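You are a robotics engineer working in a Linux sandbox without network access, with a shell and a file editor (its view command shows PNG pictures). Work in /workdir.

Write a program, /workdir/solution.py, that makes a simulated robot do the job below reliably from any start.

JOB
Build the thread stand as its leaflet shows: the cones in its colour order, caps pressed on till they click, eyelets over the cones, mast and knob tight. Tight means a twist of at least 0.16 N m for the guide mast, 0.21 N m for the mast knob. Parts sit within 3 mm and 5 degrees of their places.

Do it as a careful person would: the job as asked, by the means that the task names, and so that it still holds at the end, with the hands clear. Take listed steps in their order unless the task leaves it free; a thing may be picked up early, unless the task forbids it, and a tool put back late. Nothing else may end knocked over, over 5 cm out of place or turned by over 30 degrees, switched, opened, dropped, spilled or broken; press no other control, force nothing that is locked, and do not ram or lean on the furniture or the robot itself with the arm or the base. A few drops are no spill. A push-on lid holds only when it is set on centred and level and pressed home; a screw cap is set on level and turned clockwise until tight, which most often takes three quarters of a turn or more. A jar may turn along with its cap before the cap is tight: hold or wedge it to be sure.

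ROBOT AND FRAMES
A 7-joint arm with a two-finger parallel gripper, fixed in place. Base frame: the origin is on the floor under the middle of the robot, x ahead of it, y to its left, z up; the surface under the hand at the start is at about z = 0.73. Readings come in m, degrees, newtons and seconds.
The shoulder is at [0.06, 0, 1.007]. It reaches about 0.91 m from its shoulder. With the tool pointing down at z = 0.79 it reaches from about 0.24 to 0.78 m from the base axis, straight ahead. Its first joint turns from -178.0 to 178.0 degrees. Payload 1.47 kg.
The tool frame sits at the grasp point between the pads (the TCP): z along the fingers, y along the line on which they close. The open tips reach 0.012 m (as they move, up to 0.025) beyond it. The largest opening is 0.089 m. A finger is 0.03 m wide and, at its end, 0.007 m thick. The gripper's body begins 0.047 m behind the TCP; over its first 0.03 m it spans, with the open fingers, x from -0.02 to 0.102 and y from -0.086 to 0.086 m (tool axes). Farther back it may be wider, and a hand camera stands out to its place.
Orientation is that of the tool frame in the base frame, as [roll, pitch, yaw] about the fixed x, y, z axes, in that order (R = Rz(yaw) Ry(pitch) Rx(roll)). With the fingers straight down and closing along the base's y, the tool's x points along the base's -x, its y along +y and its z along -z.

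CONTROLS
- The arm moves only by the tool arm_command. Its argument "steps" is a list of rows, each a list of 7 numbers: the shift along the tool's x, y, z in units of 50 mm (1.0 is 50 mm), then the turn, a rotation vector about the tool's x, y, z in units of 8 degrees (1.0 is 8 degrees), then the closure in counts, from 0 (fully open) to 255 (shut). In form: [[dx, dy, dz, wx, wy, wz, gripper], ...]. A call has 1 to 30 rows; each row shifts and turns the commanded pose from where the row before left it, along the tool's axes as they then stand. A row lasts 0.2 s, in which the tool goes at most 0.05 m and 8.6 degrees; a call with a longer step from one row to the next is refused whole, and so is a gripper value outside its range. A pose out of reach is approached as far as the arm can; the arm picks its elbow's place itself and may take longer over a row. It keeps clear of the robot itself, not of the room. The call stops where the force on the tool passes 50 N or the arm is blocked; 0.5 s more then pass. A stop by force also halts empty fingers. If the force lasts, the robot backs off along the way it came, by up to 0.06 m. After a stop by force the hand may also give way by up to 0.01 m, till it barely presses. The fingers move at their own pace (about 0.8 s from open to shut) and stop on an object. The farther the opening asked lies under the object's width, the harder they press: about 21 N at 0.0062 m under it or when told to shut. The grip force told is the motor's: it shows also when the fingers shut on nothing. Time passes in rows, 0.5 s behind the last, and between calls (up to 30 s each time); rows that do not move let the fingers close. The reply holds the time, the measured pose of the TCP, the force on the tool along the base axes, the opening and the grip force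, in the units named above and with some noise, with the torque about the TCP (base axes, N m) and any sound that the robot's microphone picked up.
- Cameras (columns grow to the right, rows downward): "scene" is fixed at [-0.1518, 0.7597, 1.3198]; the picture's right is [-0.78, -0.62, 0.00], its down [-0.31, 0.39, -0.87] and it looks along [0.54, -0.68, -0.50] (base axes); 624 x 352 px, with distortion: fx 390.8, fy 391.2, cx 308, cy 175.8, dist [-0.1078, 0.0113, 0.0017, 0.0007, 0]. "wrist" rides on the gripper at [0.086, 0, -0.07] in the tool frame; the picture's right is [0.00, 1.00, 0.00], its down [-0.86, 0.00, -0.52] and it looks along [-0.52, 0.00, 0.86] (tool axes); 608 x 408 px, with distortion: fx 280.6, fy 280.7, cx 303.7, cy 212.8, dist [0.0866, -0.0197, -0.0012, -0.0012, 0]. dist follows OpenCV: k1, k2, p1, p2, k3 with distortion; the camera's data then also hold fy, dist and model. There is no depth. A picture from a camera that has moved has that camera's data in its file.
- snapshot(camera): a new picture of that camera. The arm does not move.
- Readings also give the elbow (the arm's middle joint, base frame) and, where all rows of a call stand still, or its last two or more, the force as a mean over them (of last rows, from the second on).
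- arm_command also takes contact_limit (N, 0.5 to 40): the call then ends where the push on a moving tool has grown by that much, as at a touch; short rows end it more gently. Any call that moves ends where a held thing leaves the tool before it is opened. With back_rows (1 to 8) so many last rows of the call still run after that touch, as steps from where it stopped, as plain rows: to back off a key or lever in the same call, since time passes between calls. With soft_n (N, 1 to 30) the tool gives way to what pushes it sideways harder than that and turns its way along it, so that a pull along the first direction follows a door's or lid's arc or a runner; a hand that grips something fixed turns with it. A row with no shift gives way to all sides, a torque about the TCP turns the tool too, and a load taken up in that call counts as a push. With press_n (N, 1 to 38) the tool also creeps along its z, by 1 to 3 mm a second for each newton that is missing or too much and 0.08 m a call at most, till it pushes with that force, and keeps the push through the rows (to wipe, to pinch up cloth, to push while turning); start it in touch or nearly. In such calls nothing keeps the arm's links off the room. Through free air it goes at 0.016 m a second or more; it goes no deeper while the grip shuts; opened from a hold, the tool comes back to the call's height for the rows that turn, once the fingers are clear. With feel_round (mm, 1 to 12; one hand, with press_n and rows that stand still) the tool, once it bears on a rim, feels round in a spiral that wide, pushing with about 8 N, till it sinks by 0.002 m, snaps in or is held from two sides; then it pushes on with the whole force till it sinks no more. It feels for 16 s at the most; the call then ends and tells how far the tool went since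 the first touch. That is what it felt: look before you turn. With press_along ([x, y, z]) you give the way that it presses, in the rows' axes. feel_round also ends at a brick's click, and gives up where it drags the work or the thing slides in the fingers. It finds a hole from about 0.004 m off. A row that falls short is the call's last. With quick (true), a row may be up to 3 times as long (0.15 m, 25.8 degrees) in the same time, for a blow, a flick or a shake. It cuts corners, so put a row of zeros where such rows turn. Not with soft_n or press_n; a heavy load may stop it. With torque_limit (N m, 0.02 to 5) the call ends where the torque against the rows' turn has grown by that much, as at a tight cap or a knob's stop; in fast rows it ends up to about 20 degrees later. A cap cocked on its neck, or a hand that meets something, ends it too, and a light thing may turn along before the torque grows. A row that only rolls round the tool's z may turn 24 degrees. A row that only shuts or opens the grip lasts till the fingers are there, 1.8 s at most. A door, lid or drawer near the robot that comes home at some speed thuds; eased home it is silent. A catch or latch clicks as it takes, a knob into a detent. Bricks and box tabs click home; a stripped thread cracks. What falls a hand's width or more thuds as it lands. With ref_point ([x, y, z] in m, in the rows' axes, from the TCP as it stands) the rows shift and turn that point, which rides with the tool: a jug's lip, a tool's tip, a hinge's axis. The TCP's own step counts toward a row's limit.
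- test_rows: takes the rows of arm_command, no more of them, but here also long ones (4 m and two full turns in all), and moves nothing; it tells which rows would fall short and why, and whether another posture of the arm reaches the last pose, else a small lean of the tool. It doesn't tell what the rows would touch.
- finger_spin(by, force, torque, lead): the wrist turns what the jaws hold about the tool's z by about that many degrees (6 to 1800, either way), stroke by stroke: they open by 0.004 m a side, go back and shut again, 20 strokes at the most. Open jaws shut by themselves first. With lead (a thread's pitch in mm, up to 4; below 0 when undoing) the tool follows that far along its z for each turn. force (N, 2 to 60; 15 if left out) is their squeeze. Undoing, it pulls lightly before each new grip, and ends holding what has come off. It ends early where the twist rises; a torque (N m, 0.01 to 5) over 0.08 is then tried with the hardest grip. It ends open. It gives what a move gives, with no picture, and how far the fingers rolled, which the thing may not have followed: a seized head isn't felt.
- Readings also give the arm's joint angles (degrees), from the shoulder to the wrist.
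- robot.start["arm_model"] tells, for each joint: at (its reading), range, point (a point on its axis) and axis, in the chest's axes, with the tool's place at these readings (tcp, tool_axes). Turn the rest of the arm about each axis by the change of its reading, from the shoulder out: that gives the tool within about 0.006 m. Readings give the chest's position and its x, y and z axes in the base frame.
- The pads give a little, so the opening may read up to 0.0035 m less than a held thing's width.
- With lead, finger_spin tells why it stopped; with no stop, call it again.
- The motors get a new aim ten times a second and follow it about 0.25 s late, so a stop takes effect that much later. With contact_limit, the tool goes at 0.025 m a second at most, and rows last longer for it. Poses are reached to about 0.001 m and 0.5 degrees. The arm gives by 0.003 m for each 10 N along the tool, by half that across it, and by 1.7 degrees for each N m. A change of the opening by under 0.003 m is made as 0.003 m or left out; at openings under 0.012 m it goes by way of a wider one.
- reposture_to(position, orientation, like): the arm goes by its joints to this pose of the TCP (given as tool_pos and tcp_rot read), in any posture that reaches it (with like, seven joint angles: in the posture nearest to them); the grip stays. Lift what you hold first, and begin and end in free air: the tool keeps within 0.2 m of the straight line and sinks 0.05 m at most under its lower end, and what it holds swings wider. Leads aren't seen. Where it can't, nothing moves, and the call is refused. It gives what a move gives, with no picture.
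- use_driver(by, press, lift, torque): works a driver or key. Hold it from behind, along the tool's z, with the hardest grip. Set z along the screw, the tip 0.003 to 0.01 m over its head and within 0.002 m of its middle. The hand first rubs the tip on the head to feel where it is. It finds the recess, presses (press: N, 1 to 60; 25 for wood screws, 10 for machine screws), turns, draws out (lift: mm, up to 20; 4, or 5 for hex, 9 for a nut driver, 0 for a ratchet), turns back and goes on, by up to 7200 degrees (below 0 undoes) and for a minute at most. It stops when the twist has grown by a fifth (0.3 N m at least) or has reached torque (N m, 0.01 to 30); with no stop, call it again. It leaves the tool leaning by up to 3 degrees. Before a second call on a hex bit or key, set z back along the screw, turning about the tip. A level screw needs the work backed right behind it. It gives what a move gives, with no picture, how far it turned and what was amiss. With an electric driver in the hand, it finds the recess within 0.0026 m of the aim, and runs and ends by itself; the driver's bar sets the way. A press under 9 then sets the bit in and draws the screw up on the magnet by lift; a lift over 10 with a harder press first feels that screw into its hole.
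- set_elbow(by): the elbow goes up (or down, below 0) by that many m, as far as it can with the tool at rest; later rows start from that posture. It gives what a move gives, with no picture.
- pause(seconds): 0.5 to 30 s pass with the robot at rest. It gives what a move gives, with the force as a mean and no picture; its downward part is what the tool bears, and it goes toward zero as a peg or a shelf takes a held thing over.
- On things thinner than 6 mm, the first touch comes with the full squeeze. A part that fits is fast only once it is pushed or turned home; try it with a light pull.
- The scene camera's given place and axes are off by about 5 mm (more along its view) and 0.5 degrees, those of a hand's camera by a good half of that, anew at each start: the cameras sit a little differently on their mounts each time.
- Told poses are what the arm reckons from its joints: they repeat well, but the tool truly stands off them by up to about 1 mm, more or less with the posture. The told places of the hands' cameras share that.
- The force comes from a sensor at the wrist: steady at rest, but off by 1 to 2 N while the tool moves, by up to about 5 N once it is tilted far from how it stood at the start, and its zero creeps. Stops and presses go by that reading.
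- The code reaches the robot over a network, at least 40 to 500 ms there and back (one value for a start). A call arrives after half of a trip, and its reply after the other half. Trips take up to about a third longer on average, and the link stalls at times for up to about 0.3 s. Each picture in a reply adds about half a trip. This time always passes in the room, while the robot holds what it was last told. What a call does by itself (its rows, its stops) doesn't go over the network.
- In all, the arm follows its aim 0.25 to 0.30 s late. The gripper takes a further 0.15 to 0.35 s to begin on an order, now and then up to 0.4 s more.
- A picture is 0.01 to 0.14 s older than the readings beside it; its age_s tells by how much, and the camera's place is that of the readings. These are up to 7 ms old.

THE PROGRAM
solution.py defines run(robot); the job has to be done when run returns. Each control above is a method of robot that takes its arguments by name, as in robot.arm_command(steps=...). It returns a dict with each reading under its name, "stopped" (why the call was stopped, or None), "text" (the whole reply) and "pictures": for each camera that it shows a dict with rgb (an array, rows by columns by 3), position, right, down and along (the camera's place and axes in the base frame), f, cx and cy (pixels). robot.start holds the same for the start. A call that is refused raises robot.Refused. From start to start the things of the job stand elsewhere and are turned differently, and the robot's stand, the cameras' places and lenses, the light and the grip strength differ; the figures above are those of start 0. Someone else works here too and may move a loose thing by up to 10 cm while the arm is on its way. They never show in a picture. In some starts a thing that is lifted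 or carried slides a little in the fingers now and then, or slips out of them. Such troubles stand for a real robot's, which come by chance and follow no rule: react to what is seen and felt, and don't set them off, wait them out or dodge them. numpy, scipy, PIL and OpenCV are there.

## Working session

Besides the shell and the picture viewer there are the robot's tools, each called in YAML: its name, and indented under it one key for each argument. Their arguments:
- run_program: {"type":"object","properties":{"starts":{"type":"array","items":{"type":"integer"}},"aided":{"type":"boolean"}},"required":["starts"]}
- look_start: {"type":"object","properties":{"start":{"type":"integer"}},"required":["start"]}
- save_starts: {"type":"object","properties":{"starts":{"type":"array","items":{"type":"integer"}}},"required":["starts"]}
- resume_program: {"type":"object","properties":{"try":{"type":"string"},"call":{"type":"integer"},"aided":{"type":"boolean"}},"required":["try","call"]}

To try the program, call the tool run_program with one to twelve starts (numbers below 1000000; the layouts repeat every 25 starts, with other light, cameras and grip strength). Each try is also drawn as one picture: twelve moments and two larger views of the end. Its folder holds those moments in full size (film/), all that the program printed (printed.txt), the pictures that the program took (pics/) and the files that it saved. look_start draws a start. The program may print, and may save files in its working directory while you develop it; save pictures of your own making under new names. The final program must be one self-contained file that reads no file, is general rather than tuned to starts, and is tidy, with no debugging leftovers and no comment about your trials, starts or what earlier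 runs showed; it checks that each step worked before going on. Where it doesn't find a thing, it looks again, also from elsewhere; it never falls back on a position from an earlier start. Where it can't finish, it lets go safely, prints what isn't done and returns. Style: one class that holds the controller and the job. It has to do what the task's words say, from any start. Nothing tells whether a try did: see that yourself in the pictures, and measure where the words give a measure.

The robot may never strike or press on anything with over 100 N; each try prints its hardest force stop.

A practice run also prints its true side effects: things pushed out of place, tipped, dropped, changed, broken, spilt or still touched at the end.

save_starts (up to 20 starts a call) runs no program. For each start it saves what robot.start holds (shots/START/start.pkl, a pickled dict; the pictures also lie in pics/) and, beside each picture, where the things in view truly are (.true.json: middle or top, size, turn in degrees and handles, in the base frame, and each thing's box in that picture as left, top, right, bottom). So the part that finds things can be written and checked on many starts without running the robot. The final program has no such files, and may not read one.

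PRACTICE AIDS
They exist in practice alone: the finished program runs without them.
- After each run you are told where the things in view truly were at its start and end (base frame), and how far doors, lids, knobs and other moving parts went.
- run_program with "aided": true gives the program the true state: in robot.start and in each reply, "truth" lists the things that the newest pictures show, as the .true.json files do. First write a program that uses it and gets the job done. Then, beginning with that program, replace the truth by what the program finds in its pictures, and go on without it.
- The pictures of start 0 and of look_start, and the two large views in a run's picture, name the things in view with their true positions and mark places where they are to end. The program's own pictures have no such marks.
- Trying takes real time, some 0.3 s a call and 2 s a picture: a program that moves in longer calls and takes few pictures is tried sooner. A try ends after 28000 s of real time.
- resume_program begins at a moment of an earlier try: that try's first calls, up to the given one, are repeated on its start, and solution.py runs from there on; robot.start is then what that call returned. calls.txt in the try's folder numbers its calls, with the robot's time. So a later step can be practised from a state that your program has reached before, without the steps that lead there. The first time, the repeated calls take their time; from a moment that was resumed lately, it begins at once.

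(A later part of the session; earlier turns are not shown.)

```bash
cd /workdir; cat src/b_vision.py
```

```text
# ---------------------------------------------------------------- the hand

def fingertip(opening):
    """How far the fingers reach beyond the TCP."""
    return float(np.interp(opening, [28, 54, 70, 89], [23.5, 21.5, 17.5, 11.5]))


def finger_boxes(opening):
    tip, y = fingertip(opening), opening / 2
    knee = [np.interp(opening, [0, 28, 55, 89], v) for v in ([52, 65, 76, 88], [-40, -48, -55, -71])]
    boxes = [((-15, y, tip - 41), (15, y + 7, tip)), ((-10, y + 7, tip - 41), (10, y + 14, tip - 9)),
             ((-15, y, tip - 60), (15, y + 17, tip - 41))]
    for a, b in np.linspace((y + 17, tip - 43), knee, 5)[1:]:
        boxes.append(((-7, a - 12, b - 14), (7, a, b + 2)))
    return [(np.multiply(low, (1, side, 1)), np.multiply(high, (1, side, 1)))
            for low, high in boxes for side in (-1, 1)]


HAND_BODY = np.vstack([box_points(*box) for box in (
    ((-25, -53, -70), (25, 53, -47), 8), ((-31, -53, -110), (31, 53, -70), 10), ((-38, -53, -170), (40, 53, -110), 12),
    ((74, -14, -101), (109, 14, -66), 8), ((36, -6, -125), (76, 6, -100), 10), ((-59, -20, -123), (-34, 20, -83), 10),
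    ((-50, -50, -220), (50, 50, -170), 16), ((-70, -70, -310), (70, 70, -220), 22))])


def hand_points(opening):
    return np.vstack([HAND_BODY] + [box_points(low, high, 8) for low, high in finger_boxes(opening)])


# ---------------------------------------------------------------- pictures

def make_view(picture, tool, opening, mount):
    """A picture without its distortion, with the camera's pose and the pixels that the fingers leave free."""
    f, centre = picture['f'], np.array([picture['cx'], picture['cy']])
    lens = np.array([[f, 0, centre[0]], [0, picture.get('fy', f), centre[1]], [0, 0, 1]])
    ideal = np.array([[f, 0, centre[0]], [0, f, centre[1]], [0, 0, 1]])
    size = picture['rgb'].shape[1::-1]
    maps = cv2.initUndistortRectifyMap(lens, np.array(picture.get('dist', np.zeros(5)), float), None, ideal, size,
                                       cv2.CV_32FC1)
    rgb = cv2.remap(picture['rgb'].astype(np.float32), *maps, cv2.INTER_CUBIC, borderMode=cv2.BORDER_REPLICATE)
    logs = np.log(rgb[::4, ::4].reshape(-1, 3).clip(0) + 10)
    tints = logs - logs.mean(1, keepdims=True)
    greys = tints[(np.abs(tints).max(1) < 0.11) & (logs.mean(1) > 4.3)]
    if len(greys) > 300:
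        rgb = (rgb + 10) * np.exp(-np.median(greys, 0)) - 10
    axes = Rotation.from_matrix(np.array([picture['right'], picture['down'], picture['along']]).T).as_matrix()
    view = Record(rgb=rgb.clip(0, 255), f=f, centre=centre, told=(np.array(picture['position']) * 1000, axes),
                  tool=tool, layers={})
    remount(view, mount)
    view.free = ((maps[0] > 1) & (maps[0] < size[0] - 2) & (maps[1] > 1) & (maps[1] < size[1] - 2)).astype(np.uint8)
    for low, high in finger_boxes(opening):
        corners = project(view, placed(tool, box_points(low, high, 1000)))
        cv2.fillConvexPoly(view.free, cv2.convexHull(corners.astype(np.int32)), 0)
    view.free = cv2.erode(view.free, np.ones((5, 5), np.uint8), borderValue=0)
    return view


def remount(view, mount):
    view.eye, view.axes = compose(view.told, mount)


def covered(views, parts):
    """The views without the pixels that these parts cover."""
    copies = [Record(**{**vars(view), 'free': view.free.copy()}) for view in views]
    for view in copies:
        for part in parts:
            for points in np.array_split(placed(part.pose, part.shape.sparse), 12 if part.kind == 'guide' else 1):
                if ((points - view.eye) @ view.axes[:, 2]).min() > 20:
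                    cv2.fillConvexPoly(view.free, cv2.convexHull(project(view, points).astype(np.int32)), 0)
    return copies


def project(view, points):
    q = (points - view.eye) @ view.axes
    return q[..., :2] / np.maximum(q[..., 2:], 1.0) * view.f + view.centre


def on_level(view, pixels, z):
    """Where the rays through these pixels meet the height z."""
    rays = np.c_[(pixels - view.centre) / view.f, np.ones(len(pixels))] @ view.axes.T
    return view.eye + rays * ((z - view.eye[2]) / np.minimum(rays[:, 2:], -1e-3))


def sample(image, pixels, how=cv2.INTER_LINEAR):
    flat = np.clip(pixels, -9, 4000).astype(np.float32).reshape(-1, 2)
    rows = np.resize(flat, (len(flat) // 256 + 1, 256, 2))
    values = cv2.remap(image, rows, None, how).reshape(-1, *image.shape[2:])
    return values[:len(flat)].reshape(pixels.shape[:-1] + image.shape[2:])


def likeness(logs, paint):
    """How much log colours look like a paint; it falls by 1 or more at a clear edge of such a part."""
    if paint in ('white', 'steel'):
        return logs.min(-1) / 0.25
    rg, gb = logs[..., 0] - logs[..., 1], logs[..., 1] - logs[..., 2]
    if paint == 'grey':
        return -np.hypot(rg, gb) / 0.2
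    a, b, least = HUES[paint]
    return np.clip((a * rg + b * gb - 1.5 * np.abs(b * rg - a * gb) - least) / 0.13, 0, 5)


def layer(view, paint):
    """The picture's log colours and its likeness to a paint, as four channels."""
    if paint not in view.layers:
        logs = np.log(cv2.GaussianBlur(view.rgb, (0, 0), 0.6) + 10)
        view.layers = {paint: np.dstack([logs, likeness(logs, paint)]).astype(np.float32)}
    return view.layers[paint]


def contour(shape, positions, rotations, eye):
    """The edges of a shape in many poses as seen from eye: points, outward normals across the line of
    sight, the length that each stands for (0 where hidden) and their kinds."""
    eye = np.einsum('nji,nj->ni', rotations, eye - positions)[:, None]
    marks = shape.marks
    sight = unit(eye - marks[:, :3])
    across = np.cross(marks[:, 3:6], sight)
    points = np.broadcast_to(marks[:, :3], sight.shape)
    normals = unit(across) * np.sign(np.sum(across * marks[:, 6:9], -1, keepdims=True))
    facing = np.sum(sight * marks[:, 9:12], -1)
    lengths = marks[:, 12] * np.linalg.norm(across, axis=-1) * np.clip(facing * 5 - 0.5, 0, 1)
    kinds = marks[:, 13]
    if shape.profile:
        z, r, angle, sort, length, r0, z0, r1, z1 = shape.samples.T
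        reach, rise = np.hypot(eye[..., 0], eye[..., 1]) + 1e-6, eye[..., 2] - z
        graze = (r - rise * z1 / np.maximum(r1, 1e-6)) / reach
        angle = np.where(sort == WALL, angle * np.arccos(np.clip(graze, -1, 1)), angle)
        out, side = reach * np.cos(angle) - r, reach * np.sin(angle)
        below, above = r0 * out + z0 * rise > 0, r1 * out + z1 * rise > 0
        seen = np.choose(sort.astype(int), [below != above, np.abs(graze) < 1, below & above])
        nearest = -r * out / (out ** 2 + side ** 2 + 1e-6)
        rise = np.where(np.abs(rise) < 1e-6, 1e-6, rise)
        for t, radius in [((level - z) / rise, radius) for level, radius in shape.profile] + \
                [(nearest, np.interp(z + nearest * rise, *np.transpose(shape.profile), 0.2, 0.2))]:
            seen &= ((r + t * out) ** 2 + (t * side) ** 2 > (radius - 0.2) ** 2) | ((sort == CREASE) & (t < 1e-3))
        flat = np.hypot(out, rise)
        sign = np.copysign(1 / flat, rise * (r0 + r1) - out * (z0 + z1))
        shown = np.where(sort == WALL, np.abs(side), flat) / np.hypot(flat, side)
        angle = angle + np.arctan2(eye[..., 1], eye[..., 0])
        cos, sin = np.cos(angle), np.sin(angle)
        points = np.hstack([points, np.stack([r * cos, r * sin, z + 0 * cos], -1)])
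        normals = np.hstack([normals, np.stack([rise * cos, rise * sin, -out], -1) * sign[..., None]])
        lengths = np.hstack([lengths, length * shown * seen])
        kinds = np.r_[kinds, np.where(z > shape.painted, ANY, PAINT)]
    back = rotations.transpose(0, 2, 1)
    return points @ back + positions[:, None], normals @ back, lengths, kinds.astype(int)


def contrast(inner, outer, kinds):
    """How well the step between two samples of a layer fits each kind of edge, from -1 to 1."""
    step = inner - outer
    change = np.linalg.norm(step[..., :3], axis=-1) / 0.25
    ways = [step[..., 3], -step[..., 3], -step[..., :3].mean(-1) / 0.4, change, 1.5 - change / 1.5]
    return np.clip(np.choose(kinds, ways), -1, 1)


def match(shape, positions, rotations, views, gap=0.0):
    """For each pose, how much edge the pictures bear out (less what they lack), and how much is in view."""
    support, total = np.zeros(len(positions)), np.zeros(len(positions))
    for view in views:
        rows = np.nonzero(np.abs(project(view, positions + rotations @ shape.middle) - view.centre).max(1) <
                          view.centre[0] + (100 if shape.profile else 1e9))[0]
        for part in np.array_split(rows, len(rows) // 2000 + 1) if len(rows) else ():
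            points, normals, lengths, kinds = contour(shape, positions[part], rotations[part], view.eye)
            pose, mark = np.nonzero(lengths)
            points, normals = points[pose, mark], normals[pose, mark]
            least = np.maximum(gap, shape.fuzz * (kinds[mark, None] == PAINT))
            shift = normals * np.maximum((points - view.eye) @ view.axes[:, 2:] * 1.5 / view.f, least)
            inner, outer = project(view, points - shift), project(view, points + shift)
            weight = lengths[pose, mark] * sample(view.free, outer, cv2.INTER_NEAREST)
            image = layer(view, shape.paint)
            fit = contrast(sample(image, inner), sample(image, outer), kinds[mark])
            shown = np.bincount(pose, weight, len(part))
            support[part] += np.maximum(np.bincount(pose, weight * (fit - 0.35), len(part)), -0.1 * shown)
            total[part] += shown
    return support, total


def quality(shape, pose, views):
    """The share of a part's edges that the two most telling pictures show; about 0.9 at its true pose."""
    scores = sorted((match(shape, pose[0][None], pose[1][None], [view]) for view in views), key=lambda s: -s[0][0])
    support, total = np.sum([score for score in scores if score[1][0] > 20][:2] or [[[0], [0]]], 0)[:, 0]
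    return float(support / total + 0.35) if total else 0.0


def sharpness(shape, pose, views, masked=True):
    """How much of the outline lies within a pixel of an edge."""
    edges = [measure_edges(shape, pose, view, 2, masked)[2:] for view in views]
    offsets, weights = (np.concatenate(column) for column in zip(*edges))
    return float(np.sum(weights / (1 + offsets ** 2)) / (np.sum(weights) + 3))


def evidence(shape, pose, views):
    """How many of a part's edge points lie within about a pixel of a clear edge in the pictures."""
    edges = [measure_edges(shape, pose, view, 2, True)[2:] for view in views]
    return float(sum(np.sum(weights * np.exp(-offsets ** 2 / 1.5)) for offsets, weights in edges))


def climb(shape, pose, views, spread, frame=np.eye(3), rounds=6, count=160):
    """Random search round a pose. The spread gives shifts and turns about the axes of frame."""
    random = np.random.default_rng(0)
    middles, rotations = placed(pose, shape.middle)[None], pose[1][None]
    for k in range(rounds):
        steps = random.normal(size=(count, 6)) * spread * 0.62 ** k
        steps[0] = 0
        parents = np.arange(count) % len(middles)
        middles = middles[parents] + steps[:, :3] @ frame.T
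        rotations = turned(steps[:, 3:] @ frame.T) @ rotations[parents]
        support, _ = match(shape, middles - rotations @ shape.middle, rotations, views, 2.5 * 0.7 ** k)
        best = np.argsort(-support)[:5]
        middles, rotations = middles[best], rotations[best]
    return middles[0] - rotations[0] @ shape.middle, rotations[0]


def measure_edges(shape, pose, view, reach, masked):
    """Finds each edge to a fraction of a pixel: points, normals (pixels per mm), offsets (pixels), weights."""
    points, normals, lengths, kinds = contour(shape, pose[0][None], pose[1][None], view.eye)
    pixels = project(view, points[0])
    keep = (lengths[0] > 0) & (kinds != PLAIN) & (np.abs(pixels - view.centre) < view.centre - 8).all(1)
    if masked:
        keep &= sample(view.free, pixels, cv2.INTER_NEAREST) > 0
    points, normals, lengths, kinds, pixels = points[0, keep], normals[0, keep], lengths[0, keep], kinds[keep], pixels[keep]
    if not keep.any():
        return points, normals, lengths, lengths
    scale = view.f / ((points - view.eye) @ view.axes[:, 2])
    tangents = unit(np.cross(normals, points - view.eye))
    offsets = np.arange(-reach - 0.75, reach + 0.76, 0.25)
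    steps = (offsets[:, None, None, None] * normals + np.array([-1.0, 0, 1])[:, None, None] * tangents) / scale[:, None]
    colours = sample(view.rgb, project(view, points + steps), cv2.INTER_CUBIC).mean(1).clip(0)
    logs = np.log(colours + 10)
    tones = np.dstack([logs, likeness(logs, shape.paint)])
    slope = np.linalg.norm(colours[4:] - colours[:-4], axis=-1)
    offsets = offsets[2:-2]
    merit = slope * (0.3 + 0.7 * (contrast(tones[:-4], tones[4:], kinds) > 0)) / (1 + (offsets[:, None] / reach) ** 2)
    peaks = (slope[1:-1] >= slope[2:]) & (slope[1:-1] > slope[:-2])
    k, n = (merit[1:-1] * peaks).argmax(0) + 1, np.arange(len(points))
    a, b, c = slope[k - 1, n], slope[k, n], slope[k + 1, n]
    found = offsets[k] + 0.125 * np.clip((a - c) / np.minimum(a - 2 * b + c, -1e-6), -2, 2)
    weights = peaks[k - 1, n] * np.clip(b / 15, 0, 1) ** 2 * np.clip(lengths * scale / 4, 0, 1)
    return points, normals * scale[:, None], found, weights


def refine(shape, pose, views, slack, frame=np.eye(3), prior=None, mount=None, masked=True, reaches=(3, 2, 1.5, 1.5)):
    """Least-squares fit of a pose to the edges in the pictures. The slack tells how far it may lie off the
    prior, in shifts and turns about the axes of frame. Given the camera's mount, it fits that as well."""
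    prior = prior or pose
    slack = np.r_[slack, 0.15, [4.0] * 3 + [0.5] * 3 if mount else [1e-4] * 6]
    swell = 0.0
    for reach in reaches:
        middle, rows, misses, weights = placed(pose, shape.middle), [], [], []
        for view in views:
            points, normals, found, weight = measure_edges(shape, pose, view, reach, masked)
            rows.append(np.c_[normals @ frame, np.radians(np.cross(points - middle, normals) @ frame),
                              np.ones(len(points)), -normals @ view.axes,
                              -np.radians(np.cross(points - view.eye, normals) @ view.axes)])
            misses.append(found - swell)
            weights.append(weight)
        rows, misses, weights = np.vstack(rows), np.concatenate(misses), np.concatenate(weights)
        off = np.r_[(middle - placed(prior, shape.middle)) @ frame,
                    rotation_vector(pose[1] @ prior[1].T) @ frame, swell,
                    np.r_[mount[0], rotation_vector(mount[1])] if mount else np.zeros(6)]
        step = np.zeros(13)
        for width in (reach, reach / 2, reach / 3, reach / 4):
            trust = rows.T * weights / (1 + ((misses - rows @ step) / width) ** 2) / 0.7 ** 2
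            step = np.linalg.solve(trust @ rows + np.diag(slack ** -2), trust @ misses - off / slack ** 2)
        rotation = turned(frame @ step[3:6]) @ pose[1]
        pose = middle + frame @ step[:3] - rotation @ shape.middle, rotation
        swell += step[6]
        if mount:
            mount = compose(mount, (step[7:10], turned(step[10:])))
            for view in views:
                remount(view, mount)
    return (pose, mount) if mount else pose


def dark_dots(view, z, diameter):
    """Pixels of the round dark spots of this size at the height z."""
    logs = np.log(cv2.GaussianBlur(view.rgb.mean(2), (0, 0), 0.8) + 10)
    around = cv2.morphologyEx(logs, cv2.MORPH_CLOSE, np.ones((41, 41), np.uint8))
    count, labels, stats, pixels = cv2.connectedComponentsWithStats(((around - logs > 0.6) * view.free).astype(np.uint8))
    dots = []
    for k in range(1, count):
        if stats[k, 4] > 8:
            left, top, width, height = stats[k, :4]
            outline = on_level(view, np.argwhere(labels[top:top + height, left:left + width] == k)[:, ::-1] + [left, top], z)
            sizes = 4 * np.sqrt(np.linalg.eigvalsh(np.cov(outline[:, :2].T)).clip(0))
            if np.all(np.abs(sizes / diameter - 1) < 0.35):
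                dots.append(pixels[k])
    return np.reshape(dots, (-1, 2))


def straight_lines(view, z):
    """The long straight edges in a picture, as pairs of points at the height z."""
    lines = cv2.createLineSegmentDetector().detect(view.rgb.mean(2).astype(np.uint8))[0]
    if lines is None:
        return np.zeros((0, 2, 3))
    lines = lines.reshape(-1, 2, 2)
    lines = lines[sample(view.free, lines.mean(1), cv2.INTER_NEAREST) > 0]
    ends = on_level(view, lines.reshape(-1, 2), z).reshape(-1, 2, 3)
    return ends[np.abs(np.linalg.norm(ends[:, 1] - ends[:, 0], axis=1) - 110) < 80]


# ---------------------------------------------------------------- height maps

MAP_CELL = 2.0
MAP_CORNER = np.array([-400.0, -1000.0])
MAP_SIZE = (760, 1000)


def cells(points):
    index = np.rint((points[..., :2] - MAP_CORNER) / MAP_CELL).astype(int)
    return index[..., 0].clip(0, MAP_SIZE[0] - 1), index[..., 1].clip(0, MAP_SIZE[1] - 1)


def raised(heights, *clouds):
    """A copy of a height map with these points added."""
    heights = heights.copy()
    for points in clouds:
        np.maximum.at(heights, cells(points), points[:, 2].astype(np.float32))
    return heights


def widened(heights, reach):
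    size = 2 * int(round(reach / MAP_CELL)) + 1
    return cv2.dilate(heights, cv2.getStructuringElement(cv2.MORPH_ELLIPSE, (size, size)))


def lift_needed(positions, rotations, points, heights, margins):
    """How much each pose has to rise for these points to clear a height map."""
    world = positions[:, None] + points @ rotations.transpose(0, 2, 1)
    return (heights[cells(world)] + margins - world[..., 2]).max(1).clip(0)


def facing(axes):
    """Rotations that take z to each of these axes by the shortest way."""
    across = np.cross(UP, axes) + [1e-9, 0, 0]
    return turned(across / np.linalg.norm(across, axis=-1, keepdims=True) * angle_between(UP, axes)[..., None])


def level_axes(angles):
    return np.c_[np.cos(np.radians(angles)), np.sin(np.radians(angles)), 0 * np.asarray(angles)]


def lay_down(shape, spots, axes, ground):
    """Poses of a long part that lies over these spots along these level axes, leaning as the ground has it."""
    along = np.linspace(-0.5, 0.5, 13) * shape.length
    z, r = np.array(shape.profile).T
    under = ground[cells(spots[:, None] + along[:, None] * axes[:, None])] + np.interp(along + shape.length / 2, z, r)
    slopes = np.tan(np.radians(np.arange(-24, 25, 3)))
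    heights = (under[:, None] - slopes[:, None] * along).max(2) + 1e-3 * np.abs(slopes)
    axes = unit(axes + slopes[heights.argmin(1)][:, None] * UP)
    return np.c_[spots[:, :2], heights.min(1)] - axes * shape.length / 2, facing(axes)


def resting_axes(kind, step):
    """The directions of the axis of a part that lies on its side on level ground."""
    slope = {'seat': -0.72, **dict.fromkeys(COLOURS, -0.096)}.get(kind, 0.0)
    return unit(level_axes(np.arange(0, 360, step)) + UP * slope)


def every(middles, rotations, shape):
    """Each of these rotations with the part's middle at each of these places."""
    middles, rotations = np.repeat(middles, len(rotations), 0), np.tile(rotations, (len(middles), 1, 1))
    return middles - rotations @ shape.middle, rotations


def depth_below_middle(shape, rotation):
    return -float(((shape.sparse - shape.middle) @ rotation[2]).min())


def guesses(kind, views, spots, ground):
    """Families of poses in which a part could be resting on these spots, by what the pictures show."""
    shape = SHAPES[kind]
    masks = []
    for view in views:
        tone = layer(view, shape.paint)[..., 3]
        if shape.paint == 'white':
            pixels = project(view, spots)
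            shown = sample(tone, pixels)[sample(view.free, pixels, cv2.INTER_NEAREST) > 0]
            tone = tone - (np.median(shown) if len(shown) else 0.0)
        mask = ((tone > 0.6) * view.free).astype(np.uint8)
        if kind == 'guide':
            mask[:] = 0
            for pixel in dark_dots(view, np.median(spots[:, 2]) + 32, 12.6):
                cv2.circle(mask, np.rint(pixel).astype(int).tolist(), 3, 1, -1)
        masks.append(cv2.dilate(mask, np.ones((17, 17) if kind in COLOURS else (3, 3), np.uint8)))

    def shown(points):
        votes = sum(sample(mask, project(view, points), cv2.INTER_NEAREST).astype(int) for mask, view in zip(masks, views))
        return points[votes >= (2 if len(views) > 2 else 1)]

    if shape.paint == 'steel':
        return [every(spots + shape.middle, np.eye(3)[None], shape)]
    if kind == 'guide':
        tops = np.vstack([shown(spots + UP * lift) for lift in (20, 32)])
        return [every(tops - shape.middle, turned(np.arange(0, 360, 4)[:, None] * UP), shape)]
    standing = shown(spots + shape.middle)
    sides = facing(resting_axes(kind, 15 if kind in COLOURS else 30))
    lying = shown(spots + UP * depth_below_middle(shape, sides[0]))[::3 if shape.radius > 20 else 1]
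    sideways = every(lying, sides, shape)
    if kind in COLOURS:
        sideways = lay_down(shape, np.repeat(lying, len(sides), 0), unit(sideways[1][:, :, 2] * [1, 1, 0]), ground)
    return [every(standing, np.eye(3)[None], shape), every(standing, facing(-UP[None]), shape), sideways]


def fallen_rods(kind, views, level, ground, allowed):
    """Poses of a steel part that lies along one of the straight edges in the pictures."""
    ends = np.vstack([straight_lines(view, level) for view in views])
    ends = ends[allowed(ends.mean(1))]
    along = unit(ends[:, 1] - ends[:, 0])
    steps = np.stack(np.meshgrid(np.arange(-60, 61, 12), np.arange(-12, 13, 4)), -1).reshape(-1, 2)
    middles = (ends.mean(1)[:, None] + steps @ np.stack([along, np.cross(UP, along)], 1)).reshape(-1, 3)
    return [lay_down(SHAPES[kind], middles, np.repeat(along, len(steps), 0) * way, ground)
            for way in ((1, -1) if kind == 'mast' else (1,))]


def overlap(shape, pose, other_shape, other_pose):
    """Whether a part would run into another one."""
    core = placed(pose, np.linspace(0.1, 0.9, 3 + int(shape.length / 8))[:, None] * UP * shape.length)
    other = np.vstack([other_shape.sparse, np.linspace(0, 1, 20)[:, None] * UP * other_shape.length])
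    return np.linalg.norm(placed(inverse(other_pose), core)[:, None] - other, axis=-1).min() < 6.5


def search(shape, views, families, wanted, taken, earlier=()):
    """The best matches among the guessed poses that leave room for the parts taken and for each other.
    What the earlier pictures show as well belongs to the surroundings."""
    found, doubt = [], 6 * shape.radius + shape.length
    for positions, rotations in families:
        support, total = match(shape, positions, rotations, views, 2.5)
        support /= total + doubt
        order = np.argsort(-support)[:3000]
        if earlier:
            before, seen = match(shape, positions[order], rotations[order], earlier, 2.5)
            support[order] -= (before / (seen + 20) + 0.1).clip(0)
            order = order[np.argsort(-support[order])]
        tried = []
        for k in order[support[order] > 0][:600]:
            pose = positions[k], rotations[k]
            if len(tried) >= 2 * wanted + 3:
                break
            if any(np.linalg.norm(placed(pose, shape.middle) - middle) < 10 + shape.radius / 2 and
                   np.sum(pose[1] * rotation) > 2.4 for middle, rotation in tried):
                continue
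            if not any(overlap(shape, pose, *other) for other in taken):
                tried.append((placed(pose, shape.middle), pose[1]))
                swing = min(15.0, 300 / np.ptp(shape.sparse, axis=0).max())
                lean = swing * (0.5 if abs(pose[1][2, 2]) < 0.9 or shape.length < 30 else 0.0)
                pose = climb(shape, pose, views, [3, 3, 1.5, lean, lean, swing], rounds=5, count=100)
                grade = quality(shape, pose, views)
                if grade > 0.5 and (not earlier or quality(shape, pose, earlier) < grade - 0.2):
                    merit, shown = match(shape, pose[0][None], pose[1][None], views)
                    found.append((merit[0] / (shown[0] + doubt), pose))
    poses = []
    for _, pose in sorted(found, key=lambda item: -item[0]):
        if len(poses) < wanted and not any(overlap(shape, pose, shape, other) for other in poses):
            poses.append(pose)
    return poses


def settle(kind, pose, views, floor):
    """The exact pose of a part from close pictures. It rests flat unless leaning fits them clearly better."""
    shape, close = SHAPES[kind], CLOSE_SHAPES[kind]

    def best_fit(starts, spread, slack):
        starts = [*starts, *(climb(shape, start, views, spread, count=100) for start in starts)]
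        fits = [refine(close, start, views, slack) for start in starts]
        return max(((evidence(close, fit, views), fit) for fit in fits), key=lambda item: item[0])

    def flattened(start):
        options = np.vstack([UP, -UP, resting_axes(kind, 1)])
        axis, middle = start[1][:, 2], placed(start, shape.middle)
        rest = options[np.argmax(options @ axis)]
        rotation = turned(unit(np.cross(axis, rest)) * angle_between(axis, rest)) @ start[1]
        middle[2] = floor[cells(middle)] + depth_below_middle(shape, rotation)
        return middle - rotation @ shape.middle, rotation

    swing = min(14.0, 300 / np.ptp(shape.sparse, axis=0).max())
    free_score, free = best_fit([pose], [1.5] * 3 + [swing] * 3, [3] * 3 + [swing] * 3)
    flat_score, flat = best_fit([flattened(pose), flattened(free)], [2, 2, 0, 0, 0, swing / 2], [3, 3, 0.3, 0.05, 0.05, swing])
    uneven = np.ptp(floor[cells(placed(free, shape.sparse))]) > 3
    return free if free_score > flat_score * (1.05 if uneven else 1.25) + 1 else flat
```

```bash
cd /workdir; cat src/c_arm.py; cat dbg/z_debug.py
```

```text
# ---------------------------------------------------------------- the arm

def tool_axes(bearing, lean):
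    """Orientations in which the camera looks along a bearing and the hand leans the same way."""
    return turned(np.multiply.outer(bearing, UP)) @ turned(np.multiply.outer(lean, [0.0, 1.0, 0.0])) @ TOOL_DOWN


def to_polar(positions, rotations):
    """Tool poses as radius, azimuth, height, the camera's bearing against the azimuth, and the lean (x, y)."""
    arm = positions - SHOULDER
    swing = facing(-rotations[..., 2])
    bearing = heading(-(np.swapaxes(swing, -1, -2) @ rotations)[..., 0])
    return np.stack([np.hypot(arm[..., 0], arm[..., 1]), heading(arm), arm[..., 2], (bearing - heading(arm)) % 360,
                     *rotation_vector(swing).T[:2]], -1)


def from_polar(rows):
    radius, azimuth, height, wrist, lean_x, lean_y = rows.T
    return (SHOULDER + radius[:, None] * level_axes(azimuth) + height[:, None] * UP,
            turned(np.c_[lean_x, lean_y, 0 * lean_x]) @ tool_axes(azimuth + wrist, 0.0))


def arm_frames(arm, joints):
    """For rows of joint angles: a point on each joint's axis, these axes, and the tool's poses."""
    shift, rotation = np.zeros((len(joints), 3)), np.tile(np.eye(3), (len(joints), 1, 1))
    points, axes = [], []
    for point, axis, change in zip(arm.points, arm.axes, (joints - arm.at).T):
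        points.append(shift + rotation @ point)
        axes.append(rotation @ axis)
        rotation = rotation @ turned(change[:, None] * axis)
        shift = points[-1] - rotation @ point
    return np.stack(points, 1), np.stack(axes, 1), (shift + rotation @ arm.tool[0], rotation @ arm.tool[1])


def solve_arm(arm, positions, rotations):
    """Joint angles for tool poses with the elbow up, the joints' places, and which poses are well within reach."""
    polar = to_polar(positions, rotations)
    joints = np.array([0, 10, 0, 100, 0, 70, 180.0]) + np.outer(polar[:, 1], np.eye(7)[0]) - np.outer(polar[:, 3], np.eye(7)[6])
    for _ in range(16):
        points, axes, (tcp, tool) = arm_frames(arm, joints)
        miss = np.c_[(positions - tcp) / 300, np.radians(rotation_vector(rotations @ tool.transpose(0, 2, 1)))]
        effect = np.concatenate([np.cross(axes, tcp[:, None] - points) / 300, axes], 2)
        effect[:, 2] = 0
        step = effect @ np.linalg.solve(effect.transpose(0, 2, 1) @ effect + 1e-3 * np.eye(6), miss[..., None])
        joints += np.degrees(step[..., 0]).clip(-20, 20)
    within = ((joints > arm.ranges[:, 0] + 6) & (joints < arm.ranges[:, 1] - 6)).all(1)
    return joints, points, within & (np.abs(miss).max(1) < 0.003) & (joints[:, 3] > 38) & (joints[:, 5] > 20)


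# ---------------------------------------------------------------- the fixed things

def match_base(views):
    """The base's pose from two of its holes and its outline, or None."""
    z = TABLE_Z + MAT_THICKNESS + BASE_THICKNESS
    positions, rotations = [], []
    for view in views:
        dots = on_level(view, dark_dots(view, z, 12.2), z)
        for first, second in np.argwhere(np.abs(np.linalg.norm(dots[:, None] - dots, axis=-1) - 76) < 7):
            rotation = turned(UP * (heading(dots[first] - dots[second]) - 90))
            positions += [dots[first] - rotation @ hole for hole in HOLES[:3]]
            rotations += [rotation] * 3
    if not positions:
        return None
    positions, rotations = np.array(positions), np.array(rotations)
    best = np.argmax(match(BASE, positions, rotations, views, 2.5)[0] + match(PLATE, positions, rotations, views, 5)[0])
    pose = climb(BASE, (positions[best], rotations[best]), views, [1.5, 1.5, 4, 0, 0, 1])
    outline, shown = match(PLATE, pose[0][None], pose[1][None], views, 4)
    return pose if quality(BASE, pose, views) > 0.8 and shown[0] > 330 and outline[0] > 0.4 * shown[0] else None


def match_mat(base, views):
    """Points on the mat's top, from the four edges round the base."""
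    centre, distances, reaches = np.array([-55, 0, -BASE_THICKNESS]), np.arange(100, 520.0), []
    for rotation in spun(base, [0, 90, 180, 270])[1]:
        support, _ = match(MAT_EDGE, placed(base, centre) + distances[:, None] * rotation[:, 0],
                           np.tile(rotation, (len(distances), 1, 1)), views)
        reaches.append(distances[np.convolve(support, [1, 2, 3, 2, 1], 'same').argmax()])
    return placed(base, box_points(centre - [*reaches[2:], 0], centre + [*reaches[:2], 0], 1.4))


def match_leaflet(base, views):
    grid = np.stack(np.meshgrid(np.arange(80, 240, 8), np.arange(-160, 161, 10), np.arange(-24, 25, 3)), -1).reshape(-1, 3)
    positions = placed(base, np.c_[grid[:, :2], np.full(len(grid), -BASE_THICKNESS - MAT_THICKNESS)])
    rotations = turned(grid[:, 2:] * UP) @ base[1]
    best = match(LEAFLET, positions, rotations, views, 5)[0].argmax()
    return climb(LEAFLET, (positions[best], rotations[best]), views, [5, 5, 0, 0, 0, 2])


def read_colours(leaflet, view):
    """The cones' colours from left to right in the leaflet's picture, or None where it is not plain to see."""
    pixels = project(view, placed(leaflet, LEAFLET_CONES))
    free = sample(view.free, pixels, cv2.INTER_NEAREST) > 0
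    sideways = {colour: LEAFLET_CONES[free & (sample(layer(view, colour)[..., 3], pixels) > 1.5), 1] for colour in COLOURS}
    if min(len(ys) for ys in sideways.values()) < 40:
        return None
    order = sorted(COLOURS, key=lambda colour: -np.median(sideways[colour]))
    return order if np.all(np.abs(np.diff([np.median(sideways[colour]) for colour in order]) + 19) < 7) else None


# ================================================================ DEBUG (not part of the final program)
import pickle as _pk, time as _time, os as _os, builtins as _bi, traceback as _tb, json as _js
np.set_printoptions(precision=1, suppress=True, linewidth=200)
_log = open('log.txt', 'w')
_S = Record(t=0.0, calls=0, depth=0, truth=[], snaps=[], t0=_time.time())
def L(*a):
    _bi.print('%4.0f c%d %s' % (_S.t, _S.calls, ' ' * _S.depth), *a, file=_log, flush=True)
def print(*a):
    L('PRINT', *a); _bi.print(*a)
class _Robot:
    def __init__(s, robot): s.r = robot; s.start = robot.start; s.Refused = robot.Refused; _S.truth = robot.start.get('truth') or []
    def __getattr__(s, name):
        def call(**kw):
            r = getattr(s.r, name)(**kw); _S.calls += 1; _S.t = r.get('t', _S.t)
            if r.get('truth') is not None: _S.truth = r['truth']
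            if name == 'snapshot': _S.pic = r['pictures'][kw['camera']]
            else:
                extra = [l[:150] for l in r['text'].split('\n') if l.split(':')[0] not in ('t','tool_pos','tcp_rot','contact_force','torque','opening','grip_force','joint angles','elbow','chest position','chest axes',"joints allow a turn about the tool's z of",'mean force')]
                if len(kw) > 1 or extra or name != 'arm_command':
                    L('.', name if name != 'arm_command' else '%dr' % len(kw['steps']), np.array(r['tool_pos']) * 1000, 'F', np.array(r['contact_force']), 'Tz', r['torque'][2], 'o%.1f' % (r['opening'] * 1000), *[e.replace('the force on the tool changed by as much as was asked', 'TOUCH').split('; the commanded')[0] for e in extra])
            return r
        return call
B = ThreadStandBuilder
def _true(part, pose):
    mid = placed(pose, part.shape.middle if part.kind != 'guide' else [-27.5, 0, 10])
    T = [t for t in _S.truth if part.kind in t['name'].split()]
    tilt = angle_between(UP, pose[1][:, 2])
    if T:
        t = min(T, key=lambda t: np.linalg.norm(np.array(t['centre']) * 1000 - mid)); e = mid - np.array(t['centre']) * 1000
        if np.abs(e).max() < 40: return '%s err %s tilt %.1f/%s' % (mid, e, tilt, t['tilt'])
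    return '%s tilt %.1f' % (mid, tilt)
def _wrap(name, before=None, after=None):
    f = getattr(B, name)
    def g(self, *a, **k):
        if before: before(self, *a, **k)
        _S.depth += 1; c = _time.process_time()
        try: r = f(self, *a, **k)
        finally: _S.depth -= 1
        _S.cpu = _time.process_time() - c
        if after: after(self, r, *a, **k)
        return r
    setattr(B, name, g)
def _snapped(s, v):
    v.n = len(_S.snaps); cv2.imwrite('p%03d.png' % v.n, _S.pic['rgb'][..., ::-1])
    _S.snaps.append(dict(pic={k: x for k, x in _S.pic.items() if k != 'rgb'}, tool=s.tool, opening=s.opening, mount=s.mount, truth=_S.truth, base=s.base, t=_S.t, call=_S.calls,
                         parts=[(p.kind, compose(s.tool, p.grasp) if p is s.held else p.pose, p is s.held) for p in s.parts]))
    _pk.dump(_S.snaps, open('snaps.pk', 'wb')); L('snap', v.n, s.tool[0], 'wrist %.0f' % s.wrist(), 'J', s.joints.round().astype(int))
def _state(s, kind, place):
    L('=== STEP', kind, place, 'real %.0f cpu %.0f' % (_time.time() - _S.t0, _time.process_time()))
    d = {k: v for k, v in vars(s).items() if k not in ('robot', 'first_views', 'floor', 'ground', 'parts', 'steps', 'explore')}
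    d['parts'] = [{k: v for k, v in vars(p).items() if k not in ('shape', 'handling')} for p in s.parts]
    if not _os.path.exists('fixed.pk'):
        for v in s.first_views: v.layers = {}
        _pk.dump(dict(floor=s.floor, ground=s.ground, first_views=s.first_views, colours=_S.colours), open('fixed.pk', 'wb'))
    _pk.dump(d, open('state%04d.pk' % _S.calls, 'wb'))
_mv = lambda m: np.r_[m[0], rotation_vector(m[1])]
_wrap('snap', after=_snapped)
_wrap('step', before=_state)
_wrap('calibrate', after=lambda s, r, v, z: L('calib mount', _mv(s.mount), 'base', s.base[0], '%.2f' % heading(s.base[1][:, 0]), 'q %.2f' % quality(BASE, s.base, v)))
_wrap('feel_base', after=lambda s, r: L('base z', s.base[0][2]))
_wrap('read_leaflet', after=lambda s, r, v: (L('colours', r), setattr(_S, 'colours', r)))
def _located(s, r, views, *a):
    L('locate cpu %.1f' % _S.cpu)
    for p in s.parts:
        if not p.fitted: L('  ', p.kind, _true(p, p.pose) + ' q%.2f' % quality(p.shape, p.pose, views) if p.pose else 'MISSING')
_wrap('locate', after=_located)
_wrap('recover', before=lambda s, p, c: L('RECOVER', p.kind, c))
_wrap('examine', after=lambda s, r, p, v: L('examine', p.kind, r, [w.n for w in v], _true(p, p.pose), 'q%.2f cpu %.1f' % (quality(p.shape, p.pose, v), _S.cpu)))
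_wrap('plan', after=lambda s, r, p, *a: L('plan', p.kind, 'none' if not r else 'cost %.1f pick %s place %s lift %.1f lean %.0f open %d' % (r.cost, to_polar(*r.pick), to_polar(*r.place), r.lift, np.degrees(np.arctan2(r.grasp[1][0, 2], -r.grasp[1][2, 2])), r.opening), 'cpu %.1f' % _S.cpu))
_wrap('take', after=lambda s, r, p, g: r[0] and L('took', p.kind, 'o%.1f' % s.opening, 'grasp', p.grasp[0]))
def _hold0(s, v): _S.g = s.held.grasp
_wrap('check_hold', before=_hold0, after=lambda s, r, v: L('hold', s.held.kind, 'moved', s.held.grasp[0] - _S.g[0], rotation_vector(s.held.grasp[1] @ _S.g[1].T), _true(s.held, compose(s.tool, s.held.grasp)), 'q%.2f sh%.2f' % (quality(s.held.shape, compose(s.tool, s.held.grasp), [v]), sharpness(s.held.shape, compose(s.tool, s.held.grasp), [v]))))
_wrap('aim', after=lambda s, r, p, g, v: (setattr(_S, 'axis', r), L('aim', r, 'off(tool) %.2f %.2f' % tuple((np.r_[(r - g[0])[:2], 0] @ s.tool[1])[:2]))))
_wrap('is_on', after=lambda s, r, low: L('peck', s.held.kind, 'ON' if r else 'miss', 'off(tool) %.2f %.2f' % tuple((np.r_[(s.foot() - _S.axis)[:2], 0] @ s.tool[1])[:2]), 'over rim %.1f' % (s.foot()[2] - s.base[0][2] - s.held.handling.rim)))
_wrap('press', after=lambda s, r, m: L('pressed', s.clicked, s.tool[0], s.force))
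_wrap('sits', after=lambda s, r, p, g, v: L('sits', p.kind, r, _true(p, g), 'q%.2f' % quality(p.shape, g, v)))
def run(robot):
    b = B(_Robot(robot))
    cfg = _js.load(open('/workdir/dbg/cfg.json'))
    if robot.start['t'] > 0:
        src = '/workdir/runs/' + cfg['resume'][_os.getcwd().split('start')[-1].split('_')[0]]
        name = src.split(':'); d = _pk.load(open('%s/state%04d.pk' % (name[0], int(name[1])), 'rb')); fx = _pk.load(open(name[0] + '/fixed.pk', 'rb'))
        _S.calls = int(name[1]); _S.colours = fx.pop('colours')
        d['parts'] = [Record(shape=SHAPES[p['kind']], handling=HANDLING[p['kind']], **p) for p in d['parts']]
        vars(b).update(d); vars(b).update(fx); b.read(robot.start)
        if cfg.get('exp'):
            try: exec(open('/workdir/dbg/' + cfg['exp']).read(), dict(globals(), b=b))
            except Exception: L(_tb.format_exc())
            return
        done = sum(p.fitted for p in b.parts); steps = b.steps(_S.colours)[done:]
        b.explore = lambda: None; b.steps = lambda c: steps
    if cfg.get('steps'):
        full = b.steps; b.steps = lambda c: full(c)[:cfg['steps']]
    try: b.build()
    except Exception: L(_tb.format_exc()); raise
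    L('END real %.0f cpu %.0f' % (_time.time() - _S.t0, _time.process_time()))
```

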